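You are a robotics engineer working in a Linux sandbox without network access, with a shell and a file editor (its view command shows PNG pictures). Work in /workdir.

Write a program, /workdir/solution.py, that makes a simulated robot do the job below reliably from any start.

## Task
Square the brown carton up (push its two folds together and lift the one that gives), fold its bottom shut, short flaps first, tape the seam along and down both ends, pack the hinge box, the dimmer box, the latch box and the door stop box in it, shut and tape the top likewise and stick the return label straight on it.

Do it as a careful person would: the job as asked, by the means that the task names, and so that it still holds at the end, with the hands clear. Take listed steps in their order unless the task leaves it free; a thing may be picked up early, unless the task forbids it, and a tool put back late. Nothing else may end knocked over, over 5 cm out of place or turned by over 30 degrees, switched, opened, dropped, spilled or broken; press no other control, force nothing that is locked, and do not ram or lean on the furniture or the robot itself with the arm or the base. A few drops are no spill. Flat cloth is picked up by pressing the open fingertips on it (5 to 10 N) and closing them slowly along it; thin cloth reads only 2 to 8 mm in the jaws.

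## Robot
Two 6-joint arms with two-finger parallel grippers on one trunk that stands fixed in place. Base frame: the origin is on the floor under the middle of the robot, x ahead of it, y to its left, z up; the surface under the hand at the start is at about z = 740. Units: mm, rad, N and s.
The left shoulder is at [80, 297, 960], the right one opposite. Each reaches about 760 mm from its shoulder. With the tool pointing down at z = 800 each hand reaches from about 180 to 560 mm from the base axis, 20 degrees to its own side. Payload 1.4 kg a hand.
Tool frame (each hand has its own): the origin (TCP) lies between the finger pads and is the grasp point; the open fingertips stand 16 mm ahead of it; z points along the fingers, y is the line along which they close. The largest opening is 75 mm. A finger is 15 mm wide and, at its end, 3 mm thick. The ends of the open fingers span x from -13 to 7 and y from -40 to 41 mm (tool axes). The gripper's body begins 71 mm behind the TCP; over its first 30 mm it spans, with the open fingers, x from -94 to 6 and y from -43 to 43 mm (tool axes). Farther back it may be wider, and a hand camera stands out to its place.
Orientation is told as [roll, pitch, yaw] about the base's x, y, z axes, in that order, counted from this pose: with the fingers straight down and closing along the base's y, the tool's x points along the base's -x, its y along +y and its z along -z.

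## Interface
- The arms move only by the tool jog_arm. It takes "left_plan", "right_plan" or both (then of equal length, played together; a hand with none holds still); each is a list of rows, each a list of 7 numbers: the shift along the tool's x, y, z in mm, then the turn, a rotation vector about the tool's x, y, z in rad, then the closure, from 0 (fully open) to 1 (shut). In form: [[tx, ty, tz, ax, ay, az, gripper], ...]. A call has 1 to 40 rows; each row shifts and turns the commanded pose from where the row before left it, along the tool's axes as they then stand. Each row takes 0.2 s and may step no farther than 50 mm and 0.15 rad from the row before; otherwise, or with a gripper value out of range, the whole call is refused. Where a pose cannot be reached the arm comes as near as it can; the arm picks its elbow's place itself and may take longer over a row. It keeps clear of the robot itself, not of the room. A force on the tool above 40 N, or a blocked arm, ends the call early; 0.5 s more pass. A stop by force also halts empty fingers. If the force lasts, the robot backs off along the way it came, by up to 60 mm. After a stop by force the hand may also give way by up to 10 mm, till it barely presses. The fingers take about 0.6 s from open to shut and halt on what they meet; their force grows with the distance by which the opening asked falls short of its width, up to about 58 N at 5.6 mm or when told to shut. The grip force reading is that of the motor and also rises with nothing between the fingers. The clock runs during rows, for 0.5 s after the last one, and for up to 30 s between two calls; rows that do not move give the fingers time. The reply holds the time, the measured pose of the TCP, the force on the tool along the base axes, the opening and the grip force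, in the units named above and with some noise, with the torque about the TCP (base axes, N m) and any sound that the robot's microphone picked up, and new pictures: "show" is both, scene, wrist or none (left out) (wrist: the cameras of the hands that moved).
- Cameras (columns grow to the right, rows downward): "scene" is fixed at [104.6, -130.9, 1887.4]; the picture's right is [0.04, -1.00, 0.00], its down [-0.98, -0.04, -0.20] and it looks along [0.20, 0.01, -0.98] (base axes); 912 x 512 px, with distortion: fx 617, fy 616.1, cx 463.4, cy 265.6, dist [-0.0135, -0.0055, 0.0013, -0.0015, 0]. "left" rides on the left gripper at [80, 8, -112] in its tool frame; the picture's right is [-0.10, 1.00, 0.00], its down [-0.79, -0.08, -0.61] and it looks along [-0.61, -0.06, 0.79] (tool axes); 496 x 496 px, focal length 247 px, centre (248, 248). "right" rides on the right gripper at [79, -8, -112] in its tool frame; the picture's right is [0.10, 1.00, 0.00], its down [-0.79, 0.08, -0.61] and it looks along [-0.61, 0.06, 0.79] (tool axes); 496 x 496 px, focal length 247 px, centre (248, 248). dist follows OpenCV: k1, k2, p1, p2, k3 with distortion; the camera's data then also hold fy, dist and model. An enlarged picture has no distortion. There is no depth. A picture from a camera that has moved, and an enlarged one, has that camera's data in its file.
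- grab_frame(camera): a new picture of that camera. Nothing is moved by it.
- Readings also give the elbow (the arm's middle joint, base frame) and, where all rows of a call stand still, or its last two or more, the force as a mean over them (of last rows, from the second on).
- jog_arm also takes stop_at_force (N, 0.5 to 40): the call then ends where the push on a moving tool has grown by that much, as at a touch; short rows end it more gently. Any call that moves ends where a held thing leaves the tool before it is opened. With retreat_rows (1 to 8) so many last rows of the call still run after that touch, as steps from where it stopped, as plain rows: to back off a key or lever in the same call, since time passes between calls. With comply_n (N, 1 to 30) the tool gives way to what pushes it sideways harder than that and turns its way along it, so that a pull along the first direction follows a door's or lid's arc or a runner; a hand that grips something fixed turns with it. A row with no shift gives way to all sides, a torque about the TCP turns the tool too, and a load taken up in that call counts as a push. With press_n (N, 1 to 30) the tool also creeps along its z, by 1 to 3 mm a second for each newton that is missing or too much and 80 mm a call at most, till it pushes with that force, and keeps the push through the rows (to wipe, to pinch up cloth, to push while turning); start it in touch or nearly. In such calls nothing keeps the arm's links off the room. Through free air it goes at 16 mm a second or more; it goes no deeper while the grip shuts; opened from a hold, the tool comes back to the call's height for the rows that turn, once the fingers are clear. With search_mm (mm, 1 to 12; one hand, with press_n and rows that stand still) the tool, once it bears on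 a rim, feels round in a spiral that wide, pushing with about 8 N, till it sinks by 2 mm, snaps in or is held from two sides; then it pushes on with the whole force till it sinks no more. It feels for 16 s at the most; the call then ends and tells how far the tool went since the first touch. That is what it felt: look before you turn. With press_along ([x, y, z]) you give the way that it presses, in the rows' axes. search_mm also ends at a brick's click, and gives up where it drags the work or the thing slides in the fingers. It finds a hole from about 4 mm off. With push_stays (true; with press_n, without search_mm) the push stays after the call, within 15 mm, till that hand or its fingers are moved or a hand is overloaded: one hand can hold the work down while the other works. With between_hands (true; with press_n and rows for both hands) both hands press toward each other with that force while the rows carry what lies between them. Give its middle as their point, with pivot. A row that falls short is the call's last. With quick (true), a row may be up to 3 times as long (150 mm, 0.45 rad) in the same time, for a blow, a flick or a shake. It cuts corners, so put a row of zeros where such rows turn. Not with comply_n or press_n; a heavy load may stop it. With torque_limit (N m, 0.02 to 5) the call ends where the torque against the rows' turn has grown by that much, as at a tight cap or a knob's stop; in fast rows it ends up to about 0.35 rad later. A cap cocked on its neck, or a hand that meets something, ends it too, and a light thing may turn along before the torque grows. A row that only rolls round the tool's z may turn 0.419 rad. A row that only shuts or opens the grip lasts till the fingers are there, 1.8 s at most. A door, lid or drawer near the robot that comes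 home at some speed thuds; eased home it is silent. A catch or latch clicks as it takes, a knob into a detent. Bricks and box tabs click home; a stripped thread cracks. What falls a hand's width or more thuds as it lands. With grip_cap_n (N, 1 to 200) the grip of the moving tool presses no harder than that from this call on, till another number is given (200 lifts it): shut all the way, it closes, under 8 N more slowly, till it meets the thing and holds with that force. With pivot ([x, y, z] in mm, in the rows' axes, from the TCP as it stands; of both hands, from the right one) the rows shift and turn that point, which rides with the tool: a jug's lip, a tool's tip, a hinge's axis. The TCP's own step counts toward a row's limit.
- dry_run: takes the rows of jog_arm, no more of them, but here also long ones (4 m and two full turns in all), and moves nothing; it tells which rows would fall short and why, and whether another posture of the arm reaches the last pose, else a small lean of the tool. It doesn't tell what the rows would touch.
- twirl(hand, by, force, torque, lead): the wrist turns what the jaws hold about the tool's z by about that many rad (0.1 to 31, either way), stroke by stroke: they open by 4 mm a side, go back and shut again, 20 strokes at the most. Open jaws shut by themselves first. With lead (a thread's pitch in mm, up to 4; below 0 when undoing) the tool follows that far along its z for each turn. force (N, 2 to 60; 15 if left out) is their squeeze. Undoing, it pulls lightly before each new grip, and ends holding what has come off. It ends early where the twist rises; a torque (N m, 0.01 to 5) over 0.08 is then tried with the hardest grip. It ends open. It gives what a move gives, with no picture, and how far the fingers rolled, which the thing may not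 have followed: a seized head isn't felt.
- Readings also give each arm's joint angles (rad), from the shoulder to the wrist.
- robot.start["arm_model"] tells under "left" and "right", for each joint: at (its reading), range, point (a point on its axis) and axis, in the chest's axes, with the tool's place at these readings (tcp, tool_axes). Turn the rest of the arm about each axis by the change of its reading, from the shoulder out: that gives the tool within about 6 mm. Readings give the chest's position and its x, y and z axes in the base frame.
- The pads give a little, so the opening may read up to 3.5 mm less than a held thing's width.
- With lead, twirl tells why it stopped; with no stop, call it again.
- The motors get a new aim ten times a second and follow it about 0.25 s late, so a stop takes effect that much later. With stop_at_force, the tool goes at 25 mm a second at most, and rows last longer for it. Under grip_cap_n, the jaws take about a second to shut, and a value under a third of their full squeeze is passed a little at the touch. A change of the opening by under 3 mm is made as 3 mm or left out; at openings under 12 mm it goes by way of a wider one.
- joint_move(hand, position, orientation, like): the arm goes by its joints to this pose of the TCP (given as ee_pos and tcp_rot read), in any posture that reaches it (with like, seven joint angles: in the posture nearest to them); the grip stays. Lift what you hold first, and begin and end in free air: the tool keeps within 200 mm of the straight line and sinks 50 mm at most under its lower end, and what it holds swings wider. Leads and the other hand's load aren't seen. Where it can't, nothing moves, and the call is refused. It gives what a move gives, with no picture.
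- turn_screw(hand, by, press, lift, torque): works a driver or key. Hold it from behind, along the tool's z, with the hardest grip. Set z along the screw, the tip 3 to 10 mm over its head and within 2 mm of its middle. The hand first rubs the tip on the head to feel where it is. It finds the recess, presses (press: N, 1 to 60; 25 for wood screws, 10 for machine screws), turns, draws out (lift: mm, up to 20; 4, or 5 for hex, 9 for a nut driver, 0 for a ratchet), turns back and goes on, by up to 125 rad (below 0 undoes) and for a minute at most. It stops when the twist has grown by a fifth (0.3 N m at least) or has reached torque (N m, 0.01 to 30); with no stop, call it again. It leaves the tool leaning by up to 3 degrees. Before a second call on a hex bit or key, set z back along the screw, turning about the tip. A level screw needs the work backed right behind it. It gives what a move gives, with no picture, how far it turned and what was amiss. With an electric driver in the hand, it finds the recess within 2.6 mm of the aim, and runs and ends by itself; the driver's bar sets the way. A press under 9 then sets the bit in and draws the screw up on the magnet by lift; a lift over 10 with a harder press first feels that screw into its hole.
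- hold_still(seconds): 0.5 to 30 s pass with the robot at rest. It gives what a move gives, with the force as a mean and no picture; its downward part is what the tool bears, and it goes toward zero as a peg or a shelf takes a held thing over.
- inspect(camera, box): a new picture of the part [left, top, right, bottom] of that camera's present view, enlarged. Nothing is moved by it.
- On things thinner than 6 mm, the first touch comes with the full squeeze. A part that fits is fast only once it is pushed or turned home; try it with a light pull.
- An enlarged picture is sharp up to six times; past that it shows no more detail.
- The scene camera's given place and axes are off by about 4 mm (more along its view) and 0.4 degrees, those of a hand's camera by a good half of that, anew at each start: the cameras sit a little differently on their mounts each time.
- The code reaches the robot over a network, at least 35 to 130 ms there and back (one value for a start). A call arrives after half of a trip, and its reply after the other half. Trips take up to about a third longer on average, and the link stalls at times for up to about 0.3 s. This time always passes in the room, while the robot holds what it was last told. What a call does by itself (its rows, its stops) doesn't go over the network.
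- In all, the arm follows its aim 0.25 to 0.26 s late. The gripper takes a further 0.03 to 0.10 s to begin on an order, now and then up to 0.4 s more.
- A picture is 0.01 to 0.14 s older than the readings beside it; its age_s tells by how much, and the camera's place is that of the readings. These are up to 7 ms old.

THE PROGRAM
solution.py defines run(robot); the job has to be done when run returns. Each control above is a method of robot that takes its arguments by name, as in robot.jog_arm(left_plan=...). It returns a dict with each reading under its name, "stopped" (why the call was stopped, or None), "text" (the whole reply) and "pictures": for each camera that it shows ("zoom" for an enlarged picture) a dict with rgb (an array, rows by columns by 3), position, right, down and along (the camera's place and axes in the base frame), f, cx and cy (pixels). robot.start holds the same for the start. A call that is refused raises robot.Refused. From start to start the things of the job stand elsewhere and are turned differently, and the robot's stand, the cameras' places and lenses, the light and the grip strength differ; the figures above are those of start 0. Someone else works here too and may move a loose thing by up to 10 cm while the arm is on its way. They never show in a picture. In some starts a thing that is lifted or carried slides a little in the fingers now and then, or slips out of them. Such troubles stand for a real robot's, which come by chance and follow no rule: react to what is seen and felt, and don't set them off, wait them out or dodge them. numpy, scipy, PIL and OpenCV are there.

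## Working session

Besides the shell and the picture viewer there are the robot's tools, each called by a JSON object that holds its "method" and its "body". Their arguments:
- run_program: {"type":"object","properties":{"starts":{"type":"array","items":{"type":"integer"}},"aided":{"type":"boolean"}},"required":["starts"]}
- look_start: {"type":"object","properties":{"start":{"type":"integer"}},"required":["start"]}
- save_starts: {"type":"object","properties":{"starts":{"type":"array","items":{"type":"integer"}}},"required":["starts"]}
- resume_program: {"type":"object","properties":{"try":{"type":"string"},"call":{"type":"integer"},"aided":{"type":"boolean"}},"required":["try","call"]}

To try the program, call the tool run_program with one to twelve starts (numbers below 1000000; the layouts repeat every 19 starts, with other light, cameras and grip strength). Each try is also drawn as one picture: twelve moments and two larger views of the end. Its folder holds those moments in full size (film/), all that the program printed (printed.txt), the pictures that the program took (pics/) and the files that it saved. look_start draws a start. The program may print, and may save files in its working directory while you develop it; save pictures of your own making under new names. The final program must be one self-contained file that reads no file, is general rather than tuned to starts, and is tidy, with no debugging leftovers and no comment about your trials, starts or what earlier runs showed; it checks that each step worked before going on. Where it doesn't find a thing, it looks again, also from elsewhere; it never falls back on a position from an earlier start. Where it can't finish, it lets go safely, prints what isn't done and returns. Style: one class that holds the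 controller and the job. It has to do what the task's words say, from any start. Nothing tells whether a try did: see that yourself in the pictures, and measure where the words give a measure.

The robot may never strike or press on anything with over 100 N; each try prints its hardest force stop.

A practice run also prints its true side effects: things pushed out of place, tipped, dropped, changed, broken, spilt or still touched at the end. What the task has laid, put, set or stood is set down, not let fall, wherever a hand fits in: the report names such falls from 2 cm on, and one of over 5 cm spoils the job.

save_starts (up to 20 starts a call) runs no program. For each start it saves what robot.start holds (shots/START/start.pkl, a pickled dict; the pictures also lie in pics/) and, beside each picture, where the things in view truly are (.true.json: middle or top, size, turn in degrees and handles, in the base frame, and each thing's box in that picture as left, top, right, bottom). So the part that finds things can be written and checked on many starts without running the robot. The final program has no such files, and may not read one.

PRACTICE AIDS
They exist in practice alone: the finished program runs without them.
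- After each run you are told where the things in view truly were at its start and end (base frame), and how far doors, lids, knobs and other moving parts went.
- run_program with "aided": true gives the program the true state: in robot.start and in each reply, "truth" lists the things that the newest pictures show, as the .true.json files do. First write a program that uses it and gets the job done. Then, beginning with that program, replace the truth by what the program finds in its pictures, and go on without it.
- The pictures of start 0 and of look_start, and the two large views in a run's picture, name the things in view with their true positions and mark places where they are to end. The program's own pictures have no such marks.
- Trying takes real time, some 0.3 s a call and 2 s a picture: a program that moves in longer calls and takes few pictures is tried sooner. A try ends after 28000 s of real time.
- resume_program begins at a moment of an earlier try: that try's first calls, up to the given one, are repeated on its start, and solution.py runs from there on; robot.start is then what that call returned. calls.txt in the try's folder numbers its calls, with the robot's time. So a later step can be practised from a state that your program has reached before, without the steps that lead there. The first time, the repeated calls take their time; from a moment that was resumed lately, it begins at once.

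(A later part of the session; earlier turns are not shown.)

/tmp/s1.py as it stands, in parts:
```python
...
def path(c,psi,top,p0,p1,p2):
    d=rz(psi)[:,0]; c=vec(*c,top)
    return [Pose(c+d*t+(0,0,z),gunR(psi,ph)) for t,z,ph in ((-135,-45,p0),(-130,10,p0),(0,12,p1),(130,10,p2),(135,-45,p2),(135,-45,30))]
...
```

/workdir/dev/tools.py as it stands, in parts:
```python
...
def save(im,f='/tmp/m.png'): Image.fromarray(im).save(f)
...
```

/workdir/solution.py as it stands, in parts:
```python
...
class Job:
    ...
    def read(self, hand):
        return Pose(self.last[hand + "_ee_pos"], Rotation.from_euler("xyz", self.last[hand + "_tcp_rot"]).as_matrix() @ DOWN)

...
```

View /tmp/m1.png

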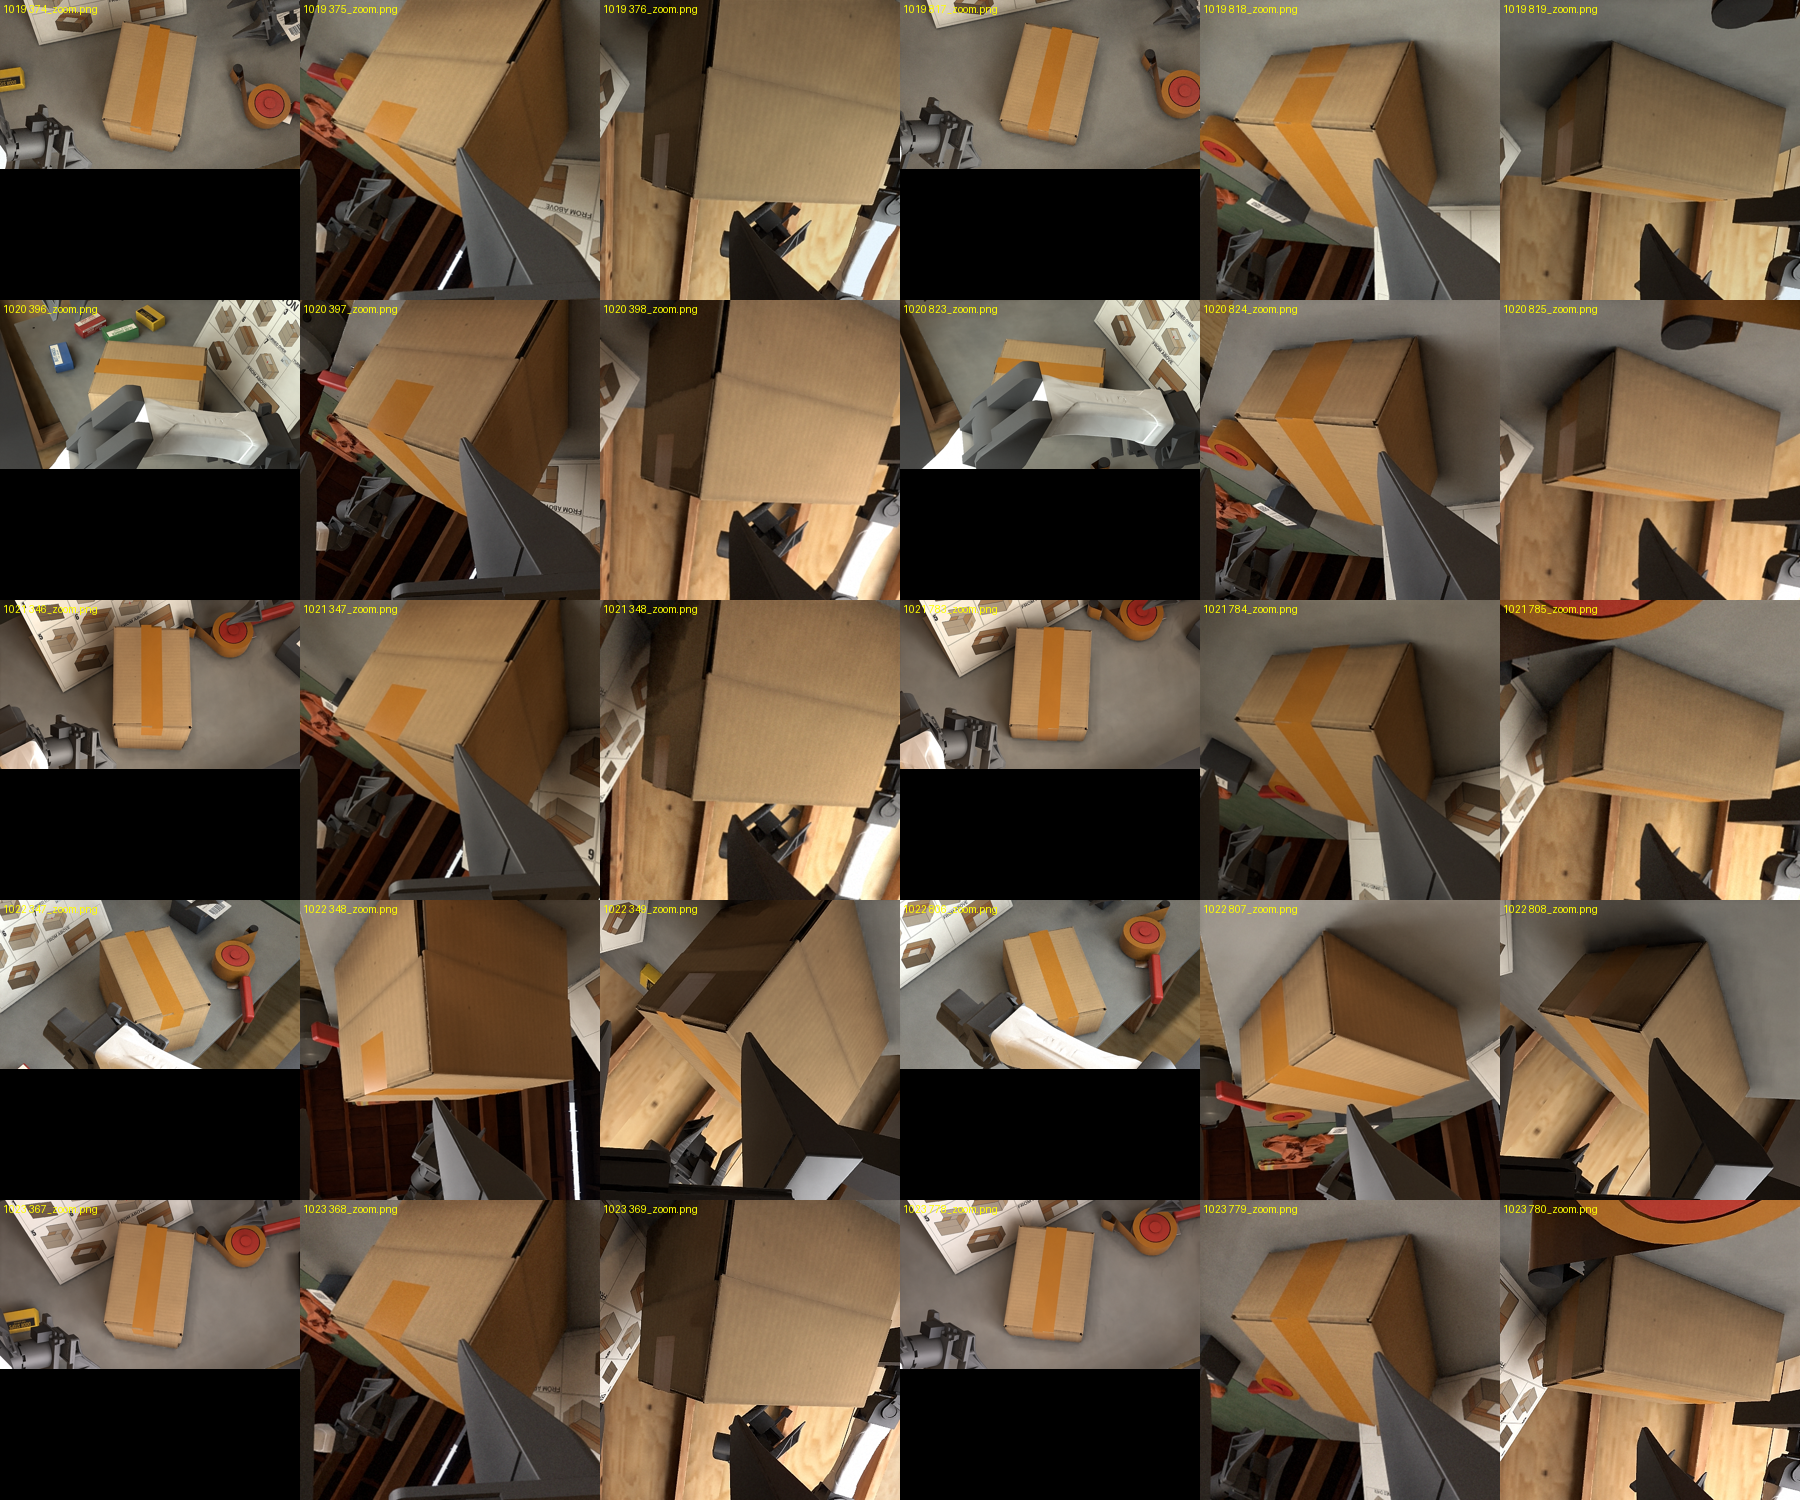

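View /tmp/m2.png

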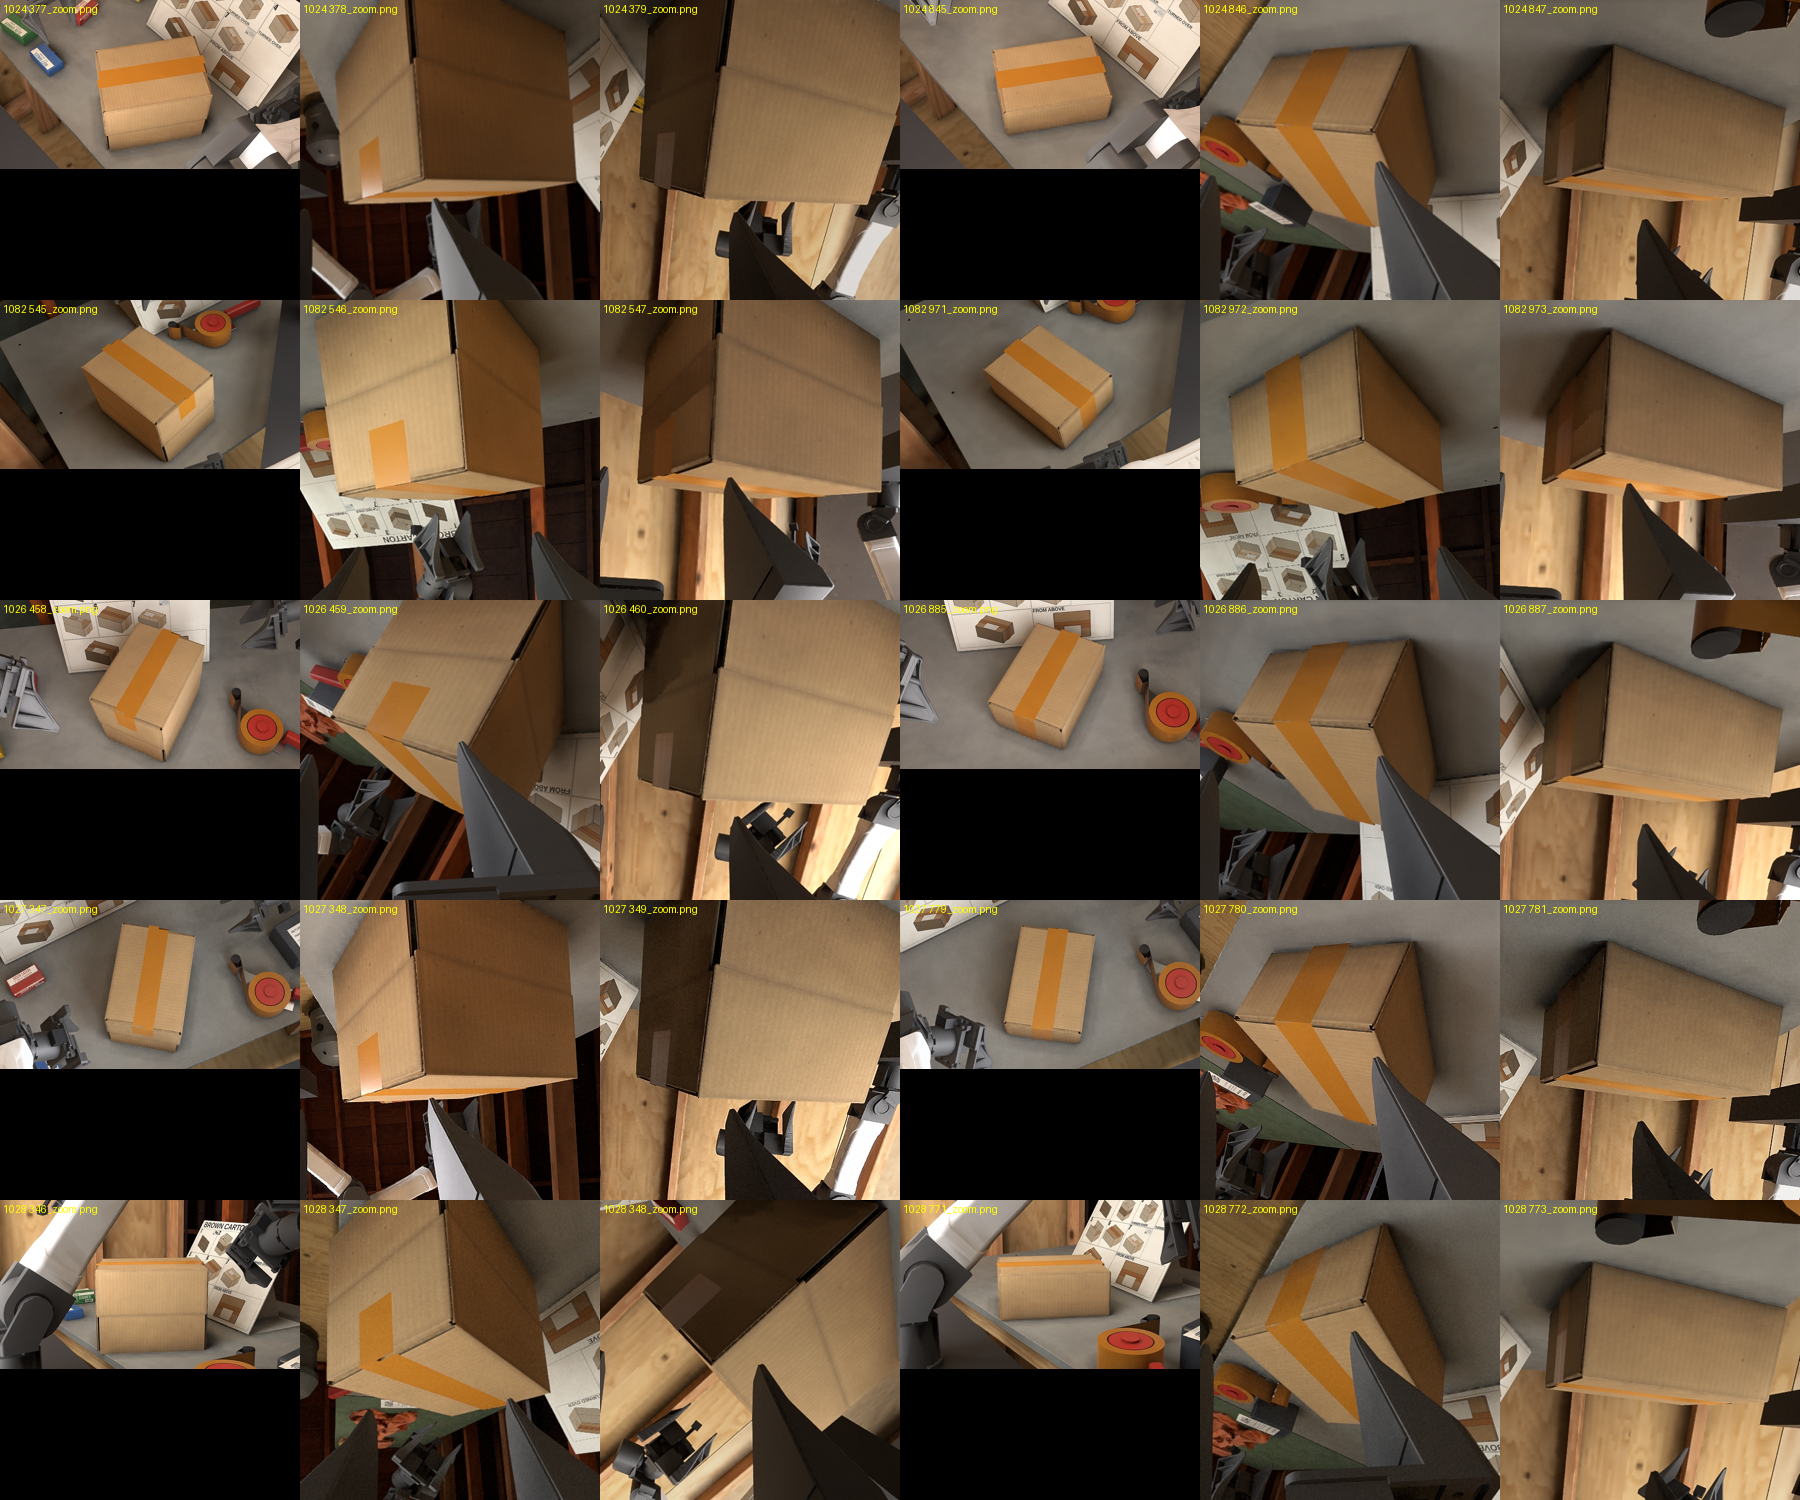

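View /tmp/m3.png

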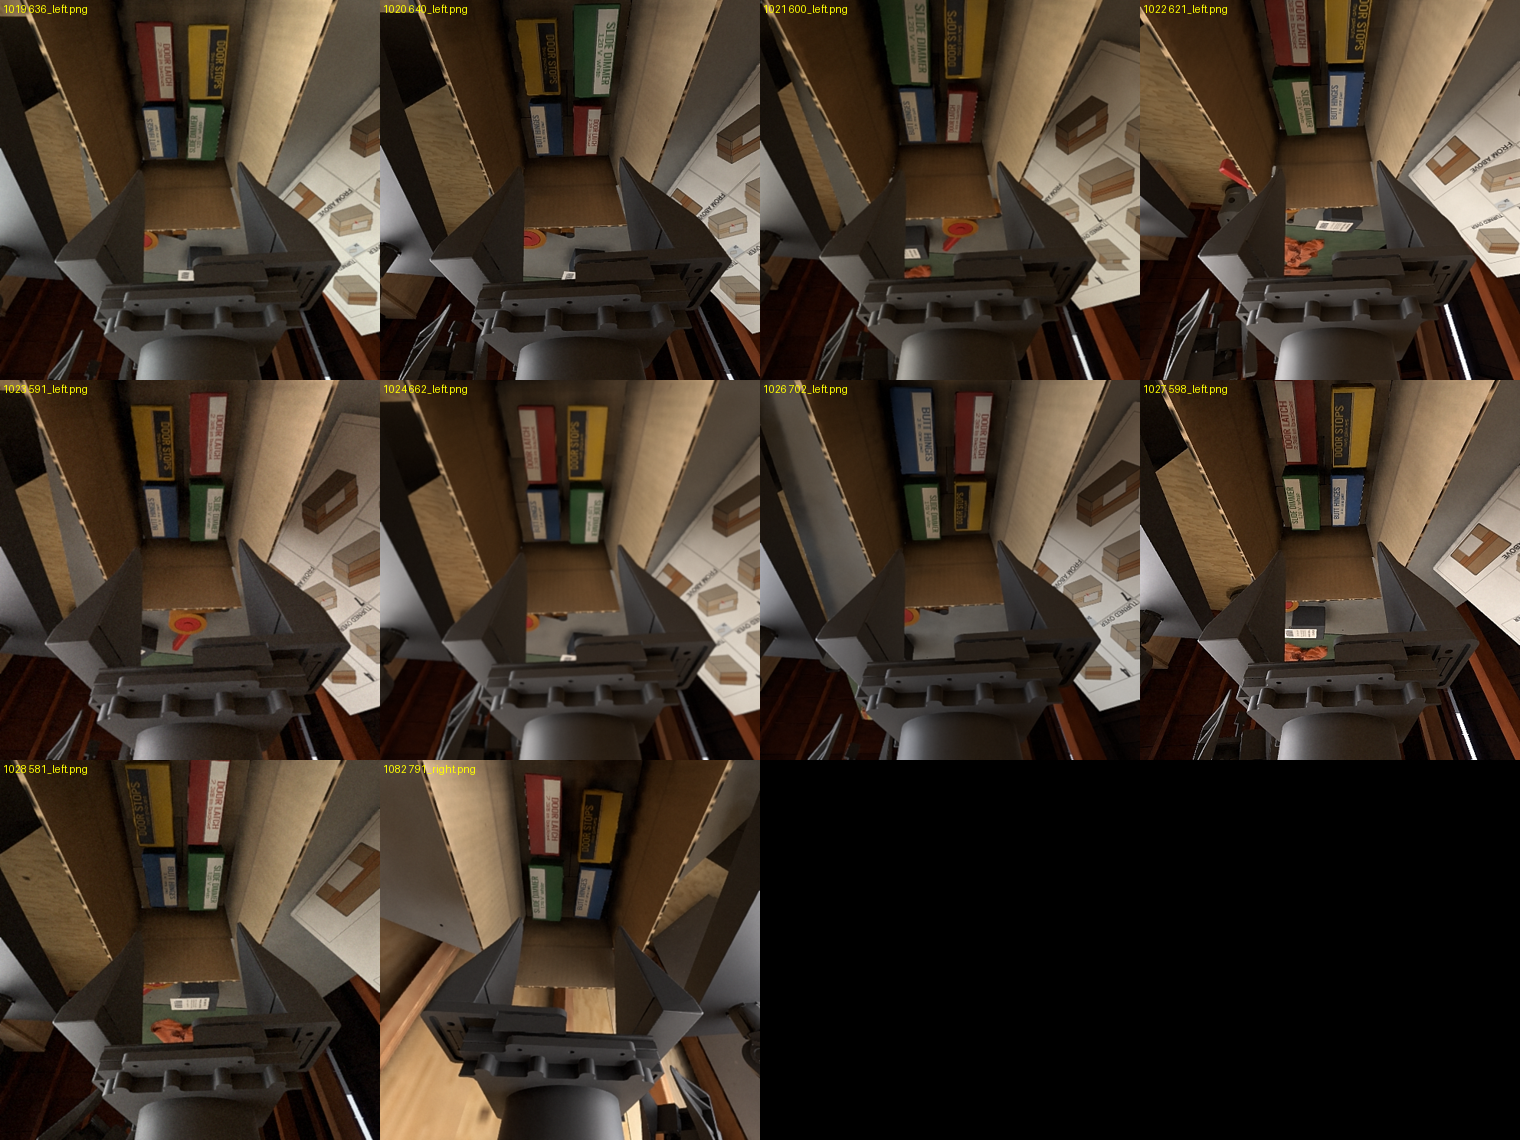

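```bash
cd /workdir && ls runs/119_start1023 runs/119_start1023/film; grep -n -i -E "stop|left the|slip|thud" runs/119_start1023/calls.txt | grep -v stop_at_force | head -20; head -5 runs/119_start1023/calls.txt; grep -n "While moving the tape gun" -B32 -A22 solution.py
```

```text
runs/119_start1023:
calls.txt
film
film.png
pics
printed.txt
solution.py

runs/119_start1023/film:
00_0s.png
01_56s.png
02_92s.png
03_132s.png
04_186s.png
05_260s.png
06_402s.png
07_552s.png
08_717s.png
09_839s.png
10_982s.png
11_1097s.png
1 1.3 s jog_arm
2 4.9 s jog_arm
3 5.0 s grab_frame
4 5.1 s grab_frame
5 7.8 s jog_arm
```

```bash
cd /workdir && python3 - <<'E'
import glob,os
from PIL import Image,ImageDraw
runs=sorted(glob.glob('runs/119_*'))
W,H=600,337
M=Image.new('RGB',(W*3,H*4))
for i,r in enumerate(runs):
    f=sorted(glob.glob(r+'/film/*'))
    print(r,[os.path.basename(x) for x in f[-3:]])
    im=Image.open(f[-1]).convert('RGB'); im.thumbnail((W,H))
    ImageDraw.Draw(im).text((3,3),r[-4:],fill=(255,255,0))
    M.paste(im,((i%3)*W,(i//3)*H))
M.save('/tmp/m4.png')
E
```

```text
runs/119_start1019 ['09_833s.png', '10_974s.png', '11_1100s.png']
runs/119_start1020 ['09_821s.png', '10_961s.png', '11_1102s.png']
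runs/119_start1021 ['09_800s.png', '10_941s.png', '11_1090s.png']
runs/119_start1022 ['09_847s.png', '10_990s.png', '11_1142s.png']
runs/119_start1023 ['09_839s.png', '10_982s.png', '11_1097s.png']
runs/119_start1024 ['09_842s.png', '10_990s.png', '11_1156s.png']
runs/119_start1026 ['09_893s.png', '10_1099s.png', '11_1253s.png']
runs/119_start1027 ['09_806s.png', '10_946s.png', '11_1084s.png']
runs/119_start1028 ['09_800s.png', '10_936s.png', '11_1074s.png']
runs/119_start1082 ['09_1075s.png', '10_1256s.png', '11_1417s.png']
```

View /tmp/m4.png

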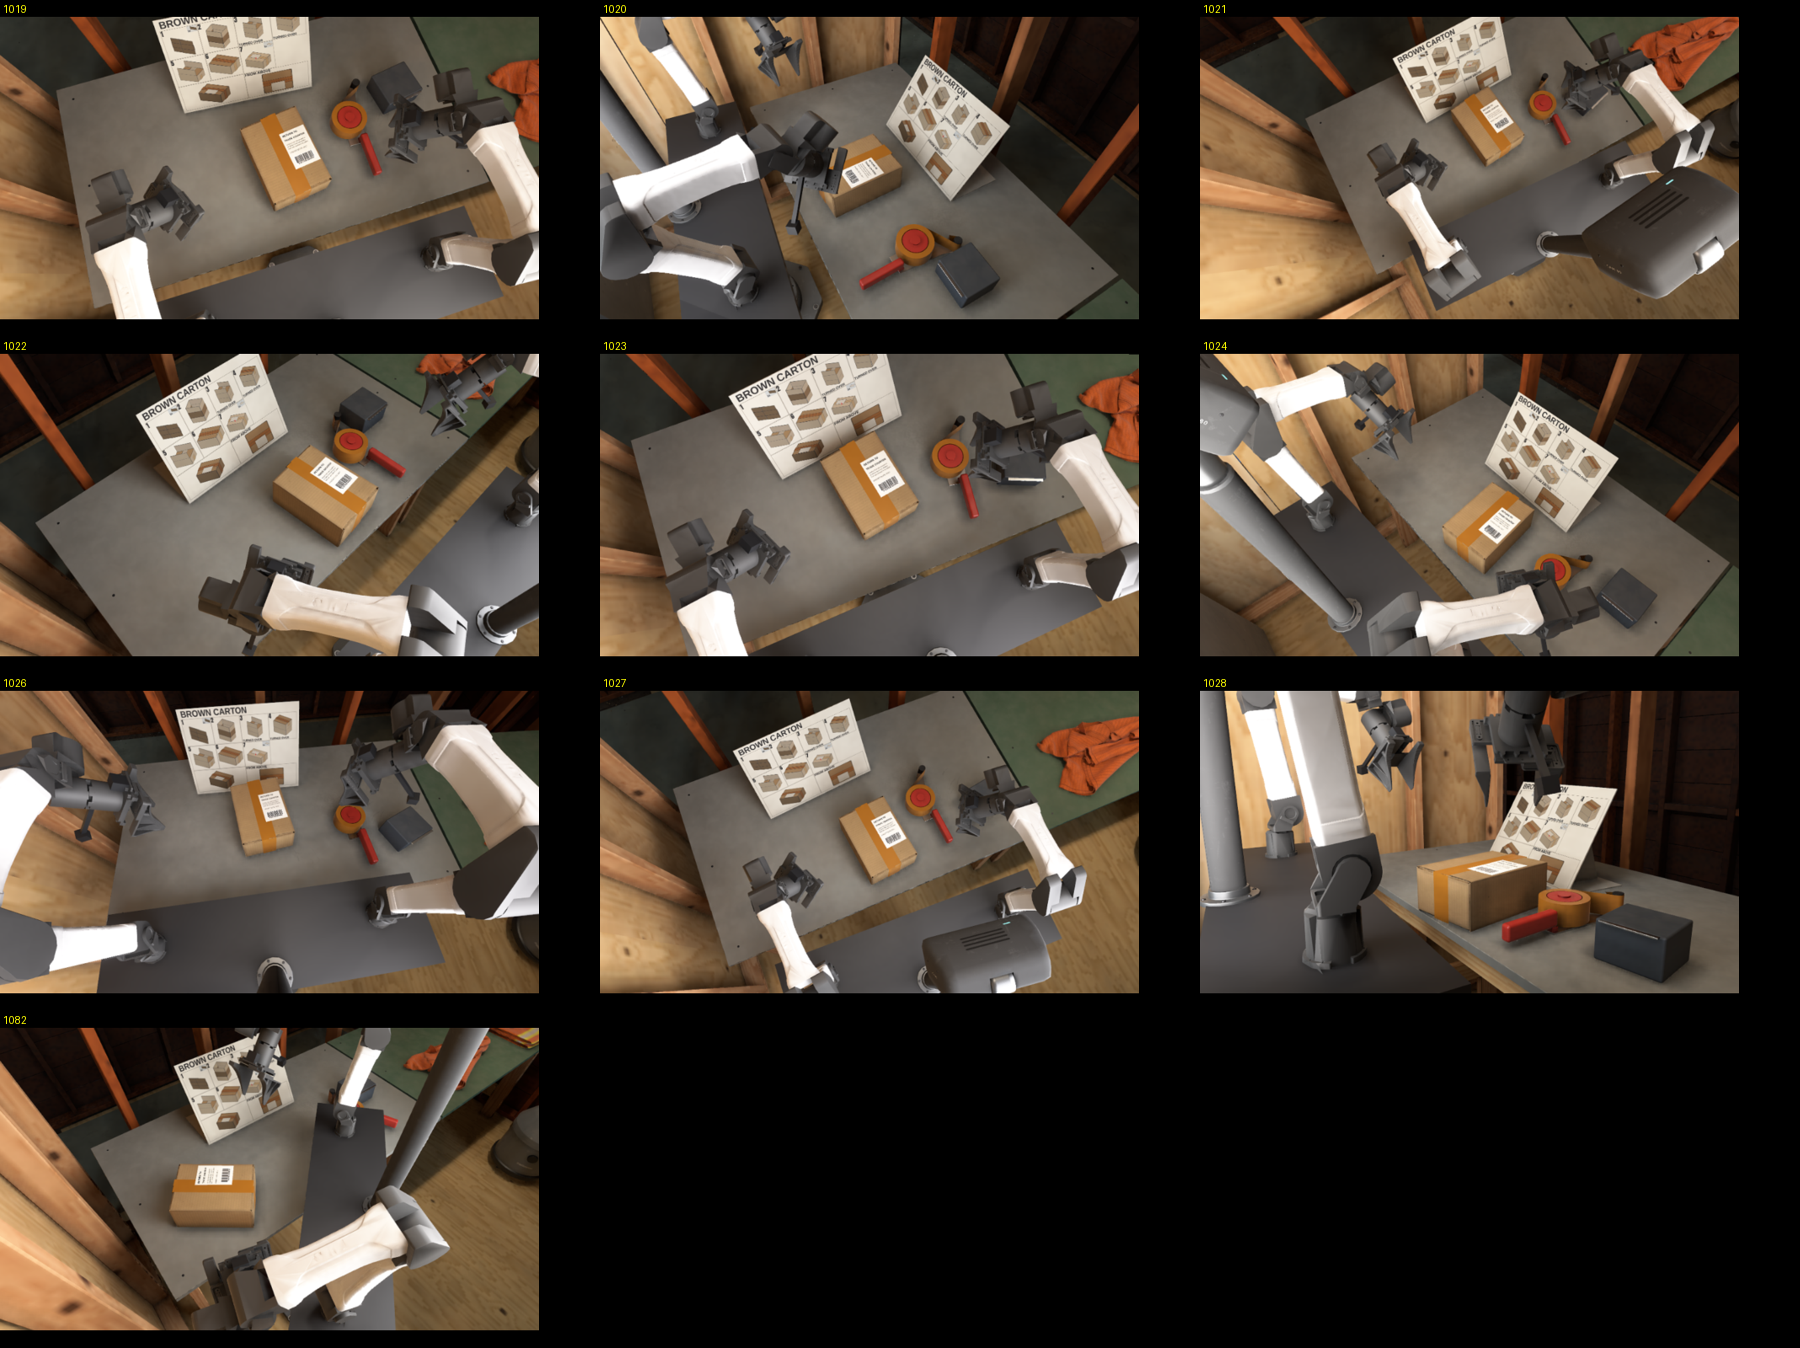

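View /workdir/runs/119_start1023/film.png

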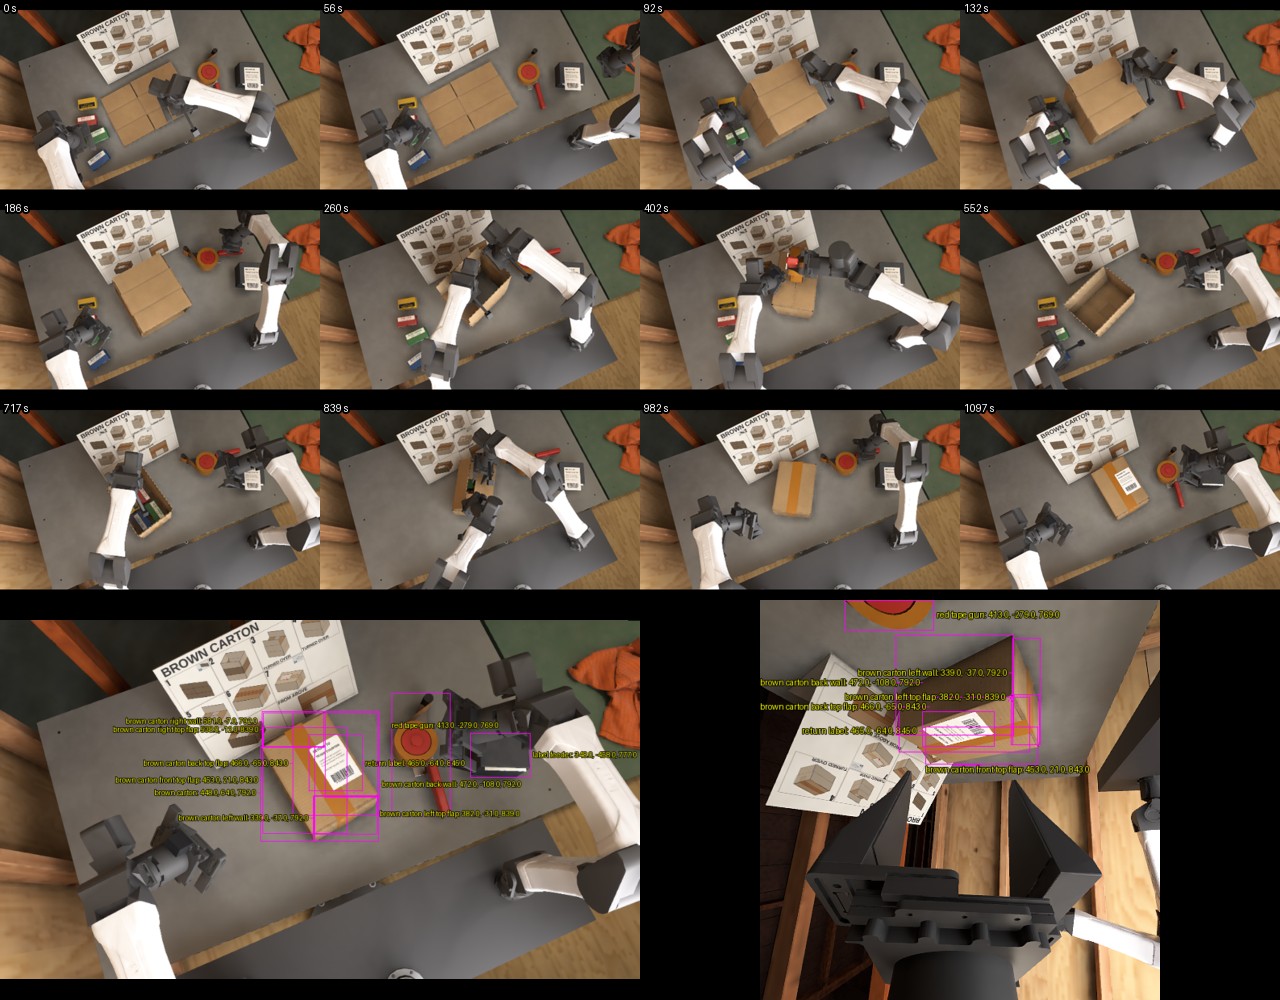

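```bash
cd /workdir && grep -n -i "While " solution.py | head; grep -n "stopped on its way" -B25 -A6 solution.py; grep -n "moving the tape gun" -B25 -A25 solution.py
```

```text
294:        """The room that it takes while it lies flat."""
682:        while first < count:
864:            while t < 1:
895:                while corners[-1] < len(path) - 1:
1443:                print("While %s, %s." % (what, trouble))
1866:        """Push the near flap shut along its arc, no faster than it follows, while the left hand holds against it.
2026:        """Draw the gun up the right end, along the seam and down the left end, while the left hand holds the carton."""
2443:            print("While clearing up, %s." % trouble)
886-            meeting = min(far, key=lambda b: norm(b[-1] - q))
887-            if free(q, meeting[-1]):
888-                path = (own[-1] + meeting[::-1])[::1 - 2 * (attempt % 2)]
889-                for _ in range(40):
890-                    i, j = sorted(random.choice(len(path) - 1, 2, replace=False))
891-                    a, b = [path[k] + random.uniform() * (path[k + 1] - path[k]) for k in (i, j)]
892-                    if free(a, b):
893-                        path = path[:i + 1] + [a, b] + path[j + 1:]
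894-                corners = [0]
895-                while corners[-1] < len(path) - 1:
896-                    i = corners[-1]
897-                    corners.append(next(j for j in range(len(path) - 1, i, -1) if j == i + 1 or free(path[i], path[j])))
898-                return [path[i] for i in corners[1:]]
899-        raise Failed("no free way for the %s arm" % hand)
900-
901-    def travel(self, hand, goal, opening=None, blocks=None, speed=220.0):
902-        """Bring a hand to a pose through free air, around what stands in the way."""
903-        if goal.off(self.aim(hand), 100) < 0.5 and (opening is None or abs(1 - opening / 75 - self.grip[hand]) < 0.01):
904-            return
905-        if hand in self.adrift:
906-            self.regain(hand)
907-        widest = None if opening is None else max(opening, self.width(hand))
908-        way = [self.tool_at(hand, q) for q in self.route(hand, goal, self.blocks() if blocks is None else blocks, widest)]
909-        if not self.go(hand, [pose for pose in way for _ in range(2)], joints=True, speed=speed, spin=40,
910-                       grip=None if opening is None else 1 - opening / 75):
911:            raise Failed("the %s arm was stopped on its way" % hand)
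912-
913-    def travel_both(self, **goals):
914-        """Bring hands to their (pose, opening), in an order in which neither is in the other's way."""
915-        gaps = {h: ball_distance(self.balls(h, *goals[h]), self.balls(OTHER[h])) for h in goals}
916-        first = max(goals, key=gaps.get)
917-        if gaps[first] < 35:
1933-
1934-        def rating(end, beat):
1935-            clear = min(self.on_table(end.p) - 50, gap(end + 40 * UP), *[gap(spot.toward(end, t), "trunk") - 3 for t in (0.4, 0.7, 1)])
1936-            return clear if clear <= beat else min(clear, self.gun_grasp(end, self.rest)[1])
1937-
1938-        if gap(spot + 40 * UP) > -12 and self.gun_grasp(spot, self.rest)[1] > -2:
1939-            return spot
1940-        return self.best(others, rating, 3)[0]
1941-
1942-    def move_gun(self, spot):
1943-        """Carry the gun to a spot. Where the hand can't grip it, it is slid out first."""
1944-        def step():
1945-            if not self.carried["right"]:
1946-                here, drags = self.spots["gun"], product((15, 30, 45, 60, 75, 100, 140), range(0, 360, 10))
1947-                handy = self.handy_spot(here, (Gun.dragged(here, far * rz(bearing)[:, 0]) for far, bearing in drags))
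1948-                if handy is not here:
1949-                    self.slide("gun", here, handy, 8, right=[Gun.TOP])
1950-                    self.watch("right", handy.p)
1951-                    return self.find("gun")
1952-                grasp, _ = self.gun_grasp(handy, spot)
1953-                if not self.take("right", "gun", grasp):
1954-                    return
1955-            self.set_down("right", spot)
1956-            self.find("gun")
1957-
1958:        self.repeat(step, lambda: self.spots["gun"].off(spot, 120) < 28 and not self.carried["right"], "moving the tape gun", ["right"], 7)
1959-
1960-    def gun_rest(self):
1961-        """A place where the gun lies turned so that the hand can grip it both ways round."""
1962-        blocks = self.blocks("table", "gun") + self.lane
1963-
1964-        def rating(spot, beat):
1965-            place = spot @ Gun.LYING
1966-            worst = min(self.on_table(spot.p) - 30, self.on_table(place.p), *[distance(placed(place + up * UP, Gun.BALLS), blocks) - 6 for up in (0, 45)])
1967-            way = [spot @ grasp + up * UP for grasp in (Gun.BACKHAND, Gun.FOREHAND) for up in (0, 75)] if worst > beat else []
1968-            return min(worst, self.rate("right", way, blocks, 55, beat=beat))
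1969-
1970-        places = [spot_at(x, y, yaw) for x, y, yaw in
1971-                  sorted(product(range(220, 640, 20), range(-620, -150, 20), range(-110, 131, 10)), key=lambda o: np.hypot(o[0] - 350, o[1] + 300))]
1972-        place, room = self.best(places, rating, 14)
1973-        self.need(room > 0, "there is no room to turn the tape gun")
1974-        return place
1975-
1976-    def plan_stroke(self, carton, hold, blocks):
1977-        """The gun's tilt down the last wall, the left hand's pose that steadies the carton meanwhile, and their rating."""
1978-        hold = Gun.LYING.inv() @ hold
1979-        kept, self.held["right"] = self.held["right"], placed(hold.inv(), Gun.BALLS)
1980-        found = []
1981-        for tilt in (52, 46, 60, 70):
1982-            way = [carton @ Pose((0, y, z), Gun.upright(t)) @ hold for y, z, t in ((-150, 10, 5), (-135, 70, 5), (142, 70, tilt), (142, 12, tilt))]
1983-            other = np.vstack([self.balls("right", pose, 20) for pose in way[2:]])
```

```bash
cd /workdir && ls runs/119_start1023/pics | grep png | wc -l; cat runs/119_start1023/pics/100_*.json | head -30; python3 - <<'E'
import glob,os,re
for r in ('1023','1021'):
    L=[l.split() for l in open(f'runs/119_start{r}/calls.txt')]
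    s=''.join({'jog_arm':'J','grab_frame':'g','inspect':'i','dry_run':'d','hold_still':'h','joint_move':'M'}.get(l[3],'?') if len(l)>3 else '' for l in L)
    print(r,len(L))
    for k in range(0,len(s),100): print(k,L[k][1],s[k:k+100])
E
sed -n 1428,1452p solution.py
```

```text
231
1023 816
0 1.3 JJggJggJggJggJggJggJgggJJiiiJJiiJJJJJJJJJJJJJJJJJJJJJJJJJiiiJJiiiJJJJJJJJJJJJJJJJJJJJJJJJJJiiiJiiiJJ
100 169.0 JJJJJiiiiigMJiiiJJJJJJJiiiJJJJJJJiiiJiiiJiigJJJJJJMJJiiiJJiiiJJJJJJJJJJJJJJJJJJJJJJJJJJJJJJJJJJJJJJJ
200 298.2 JJJJJJJJJJJJJJJJJJJJJJJJJJJJJJJJJJJJiigJJJJJJigJJiigJJJJJJJJJJJJJJJJJJJJJJJJJJJJJJJJJJJJJJJJJJJJJJJJ
300 423.9 JJJJJiigJJJJJJJJJiigJJiiiJJiiiJJiiiJJiggJJJJJJJJJJJJJJJJJJJJJJJJJiiiJiigJJJJJJJJiiiiiiJigiJJJJJJJigi
400 562.2 JJJJJJJJJJigiiiiigiJigiJJJJJJJigiJJJJJJJJJJJigiiiiigiJiiiJJJJJJigiiiiigiJigiJJJJJJJigiJJJJJJJJJJJJig
500 678.5 iigiJigiJJJJJJJigiJJJJJJJJJJigiJiiiJJJJJJigiiiiJiiiJJiiiJJJJJJJJJJJJJJJJJJJJJJJJJJJJJJJJJJJJJJJJJJJJ
600 814.2 JJJJJJJJJJJJJJJJJJJJJJJJJJJJJJJJiigJJJJJJigJJiigJJJJJJJJJJJJJJJJJJJJJJJJJJJJJJJJJJJJJJJJJJJJJJJJJJJJ
700 945.1 JJiigJJJJJJJJJiigJJiiiJJiiiJiiiJJJJJJJJJiiiJJJJJJJJiiiJJiiiJJigiJJJiiiiiiJiiiJJJJJJJJJJJiiiJJJJJJJJJ
800 1069.6 JJJJJJJJJJiiiiii
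1021 819
0 1.3 JJggJggJggJggJggJggJgggJJiiiJJiiJJJJJJJJJJJJJJJJJJJJJJJJiiiJJiiiJJJJJJJJJJJJJJJJJJJJJJJJJJJiiiJiiiJJ
100 170.5 JJJiiiJJJJJJJJJiiiJJiiiJiigJJJJJJJJiiiJJiiiJJJJJJJJJJJJJJJJJJJJJJJJJJJJJJJJJJJJJJJJJJJJJJJJJJJJJJJJJ
200 309.6 JJJJJJJJJJJJJJJJJJiigJJJJJJigJJiigJJJJJJJJJJJJJJJJJJJJJJJJJJJJJJJJJJJJJJJJJJJJJJJJJJJJJiigJJJJJJJJii
300 433.0 gJJiiiJJiiiJJiiiJJiigJJJJJJJJJJJJJJJJJJJJJJJJJiiiJiigJJJJJJJiiiiiiJigiJJJJJJJigiJJJJJJJJJJigiiiiigiJ
400 558.0 igiJJJJJJJigiJJJJJJJJJigiiiiigiJiiiJJJJJJigiigiJigiJJJJJJJigiJJJJJJJJJJigiigiJiiiJJJJJJJJigiJJJJJJJJ
500 676.6 iiiiiJigiJJJJJJJigiJJJJJJJJJJigiJiiiJJJJJJigiiiiiiiigiJiiiJJiiiJJJJJJJJJJJJJJJJJJJJJJJJJJJJJJJJJJJJJ
600 794.6 JJJJJJJJJJJJJJJJJJJJJJJJJJJJJJJJJJJJJJiigJJJJJJigJJiigJJJJJJJJJJJJJJJJJJJJJJJJJJJJJJJJJJJJJJJJJJJJJJ
700 923.6 JJJJJJJJiigJJJJJJJJJiigJJiiiJJiiiJiiiJJJJJJJiiiJJJJJJJiiiJJiiiJJigiJJJiiiiiiJiiiJJJJJJJJJiiiiiiJJJJJ
800 1055.9 JJJJJJJJJJJJJiiiiii
            self.find(name, place)

    def repeat(self, step, done, what, hands=HANDS, tries=5):
        """Take a step till its result is there. After a mishap the hands back off first."""
        mishap = False
        for attempt in range(tries + 1):
            try:
                if mishap:
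                    self.back_off(*hands)
                mishap = False
                if done():
                    return
                if attempt < tries:
                    step()
            except Failed as trouble:
                print("While %s, %s." % (what, trouble))
                mishap = True
        raise Failed("%s did not succeed" % what)

    # ---- where the work is done

    def on_table(self, point):
        return cv2.pointPolygonTest(self.table, (float(point[0]), float(point[1])), True)

    @staticmethodcat: 'runs/119_start1023/pics/100_*.json': No such file or directory
```

```bash
cd /workdir && sed -n 88,130p runs/119_start1023/calls.txt; ls runs/119_start1023/pics | grep png | sed -n 25,60p | tr '\n' ' '; python3 - <<'E'
import glob,os
from PIL import Image,ImageDraw
fs=[f for f in sorted(glob.glob('runs/119_start1023/pics/*.png')) if 96<=int(os.path.basename(f)[:3])<=140]
W=330
M=Image.new('RGB',(W*6,W*((len(fs)+5)//6)))
for i,f in enumerate(fs):
    im=Image.open(f).convert('RGB'); im.thumbnail((W,W))
    ImageDraw.Draw(im).text((3,3),os.path.basename(f),fill=(255,255,0))
    M.paste(im,((i%6)*W,(i//6)*W))
M.save('/tmp/m5.png')
E
```

```text
88 149.5 s jog_arm
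89 153.3 s jog_arm
90 154.5 s jog_arm
91 157.3 s jog_arm
92 157.4 s inspect
93 157.6 s inspect
94 157.7 s inspect
95 162.7 s jog_arm
96 162.8 s inspect
97 162.9 s inspect
98 163.1 s inspect
99 165.0 s jog_arm
100 166.6 s jog_arm
101 169.0 s jog_arm
102 171.2 s jog_arm
103 174.9 s jog_arm
104 176.3 s jog_arm
105 178.2 s jog_arm
106 178.3 s inspect
107 178.4 s inspect
108 178.6 s inspect
109 179.7 s inspect
110 179.8 s inspect
111 179.9 s grab_frame
112 182.9 s joint_move
113 184.1 s jog_arm
114 184.2 s inspect
115 184.3 s inspect
116 184.4 s inspect
117 186.2 s jog_arm
118 187.6 s jog_arm
119 188.6 s jog_arm
120 190.2 s jog_arm
121 192.6 s jog_arm
122 194.8 s jog_arm
123 195.9 s jog_arm
124 196.0 s inspect
125 196.1 s inspect
126 196.2 s inspect
127 197.8 s jog_arm
128 198.8 s jog_arm
129 200.5 s jog_arm
130 201.5 s jog_arm
073_zoom.png 074_zoom.png 078_zoom.png 079_zoom.png 080_zoom.png 112_zoom.png 113_zoom.png 114_zoom.png 116_zoom.png 117_zoom.png 118_zoom.png 128_zoom.png 129_zoom.png 130_zoom.png 131_zoom.png 132_zoom.png 133_right.png 136_zoom.png 137_zoom.png 138_zoom.png 147_zoom.png 148_zoom.png 150_zoom.png 158_zoom.png 159_zoom.png 160_zoom.png 163_zoom.png 164_zoom.png 165_zoom.png 167_zoom.png 168_zoom.png 169_right.png 181_zoom.png 182_zoom.png 183_zoom.png 186_zoom.png 
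```

View /tmp/m5.png

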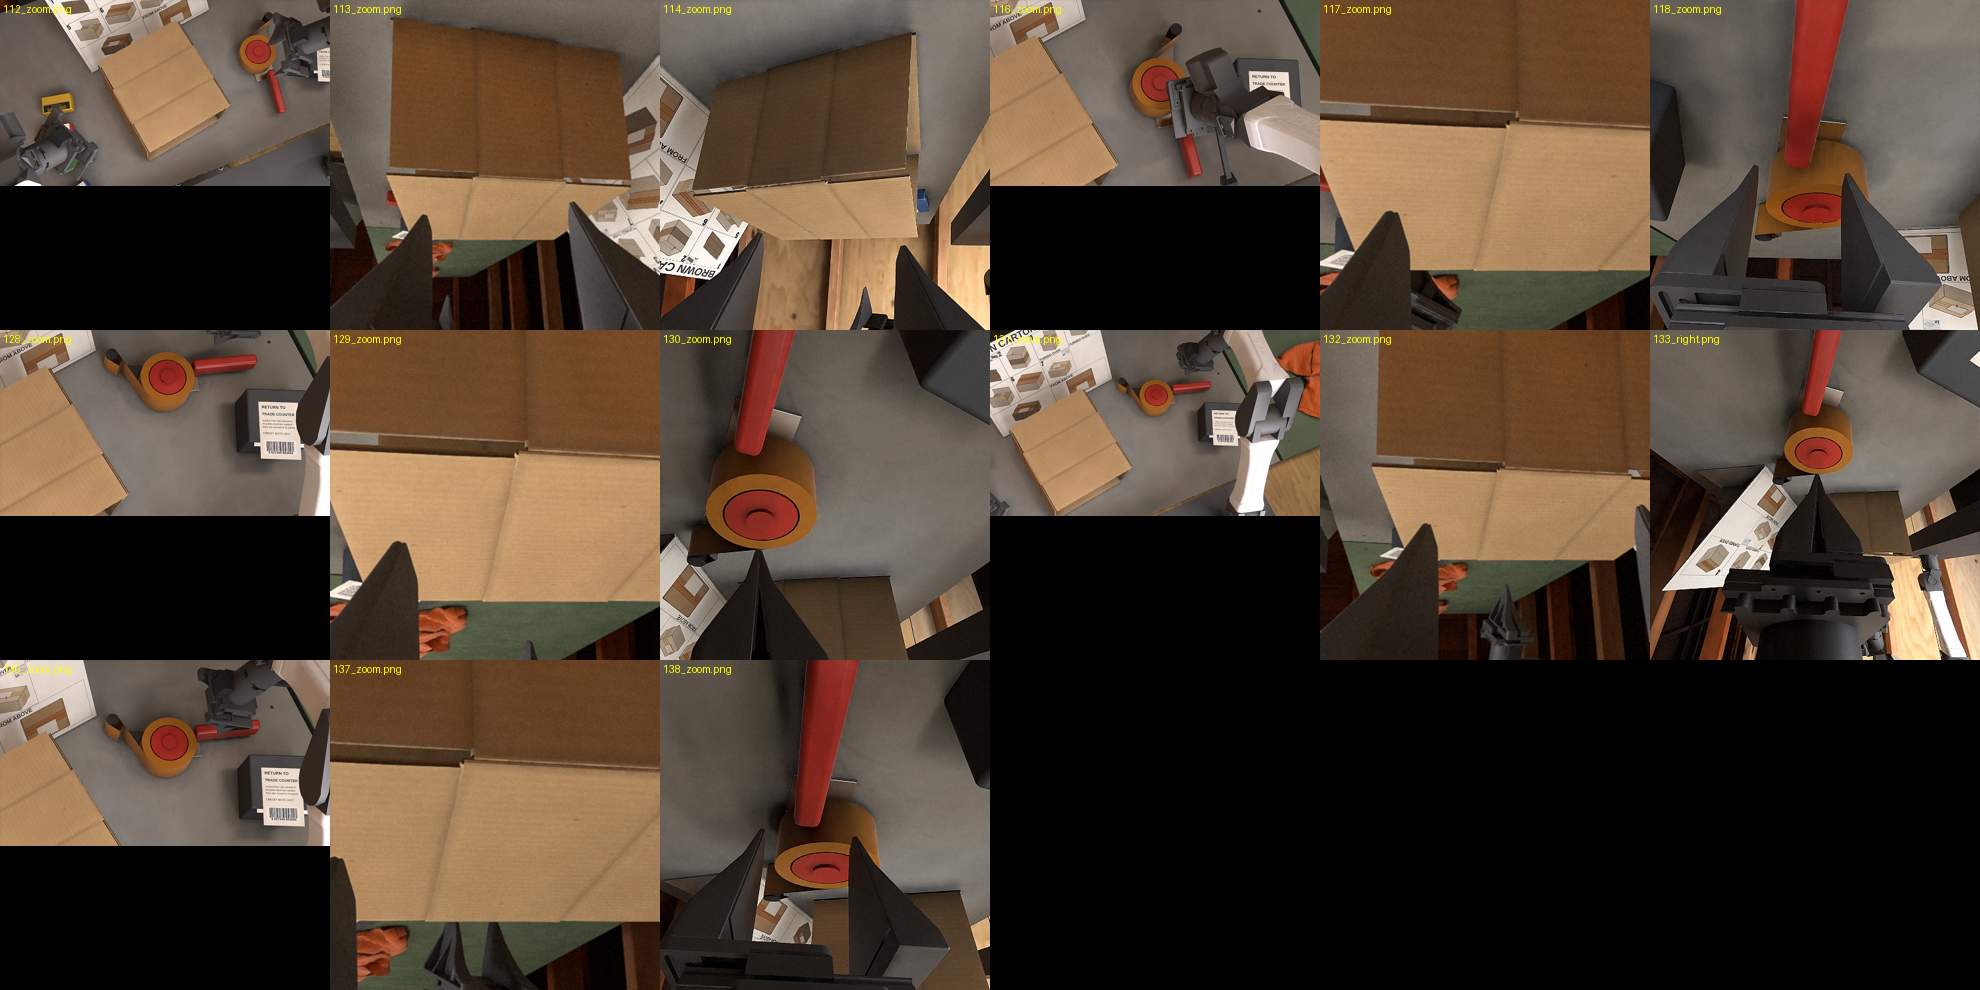

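```bash
cd /workdir && for r in runs/119_*; do cmp solution.py $r/solution.py || echo DIFF $r; done; python3 -c "import ast;ast.parse(open('solution.py').read());print('ok')"; grep -n -E "^class |^def run|^import|^from" solution.py; grep -n -i -E "truth|open\(|pickle|np\.load|imwrite" solution.py
```

```text
ok
1:import re
2:from contextlib import suppress
3:from itertools import product
5:import cv2
6:import numpy as np
7:from scipy import sparse
8:from scipy.spatial.distance import cdist
9:from scipy.spatial.transform import Rotation
92:class Pose:
190:class Failed(Exception):
194:class Block:
268:class Carton:
324:class Gun:
363:class Shape:
425:class View:
576:class Job:
2446:def run(robot):
1602:    def break_open(self):
2373:        self.repeat(lambda: self.break_open() if self.carton.square < 12 else self.bend_over(), lambda: self.see_carton().square > 68,
```

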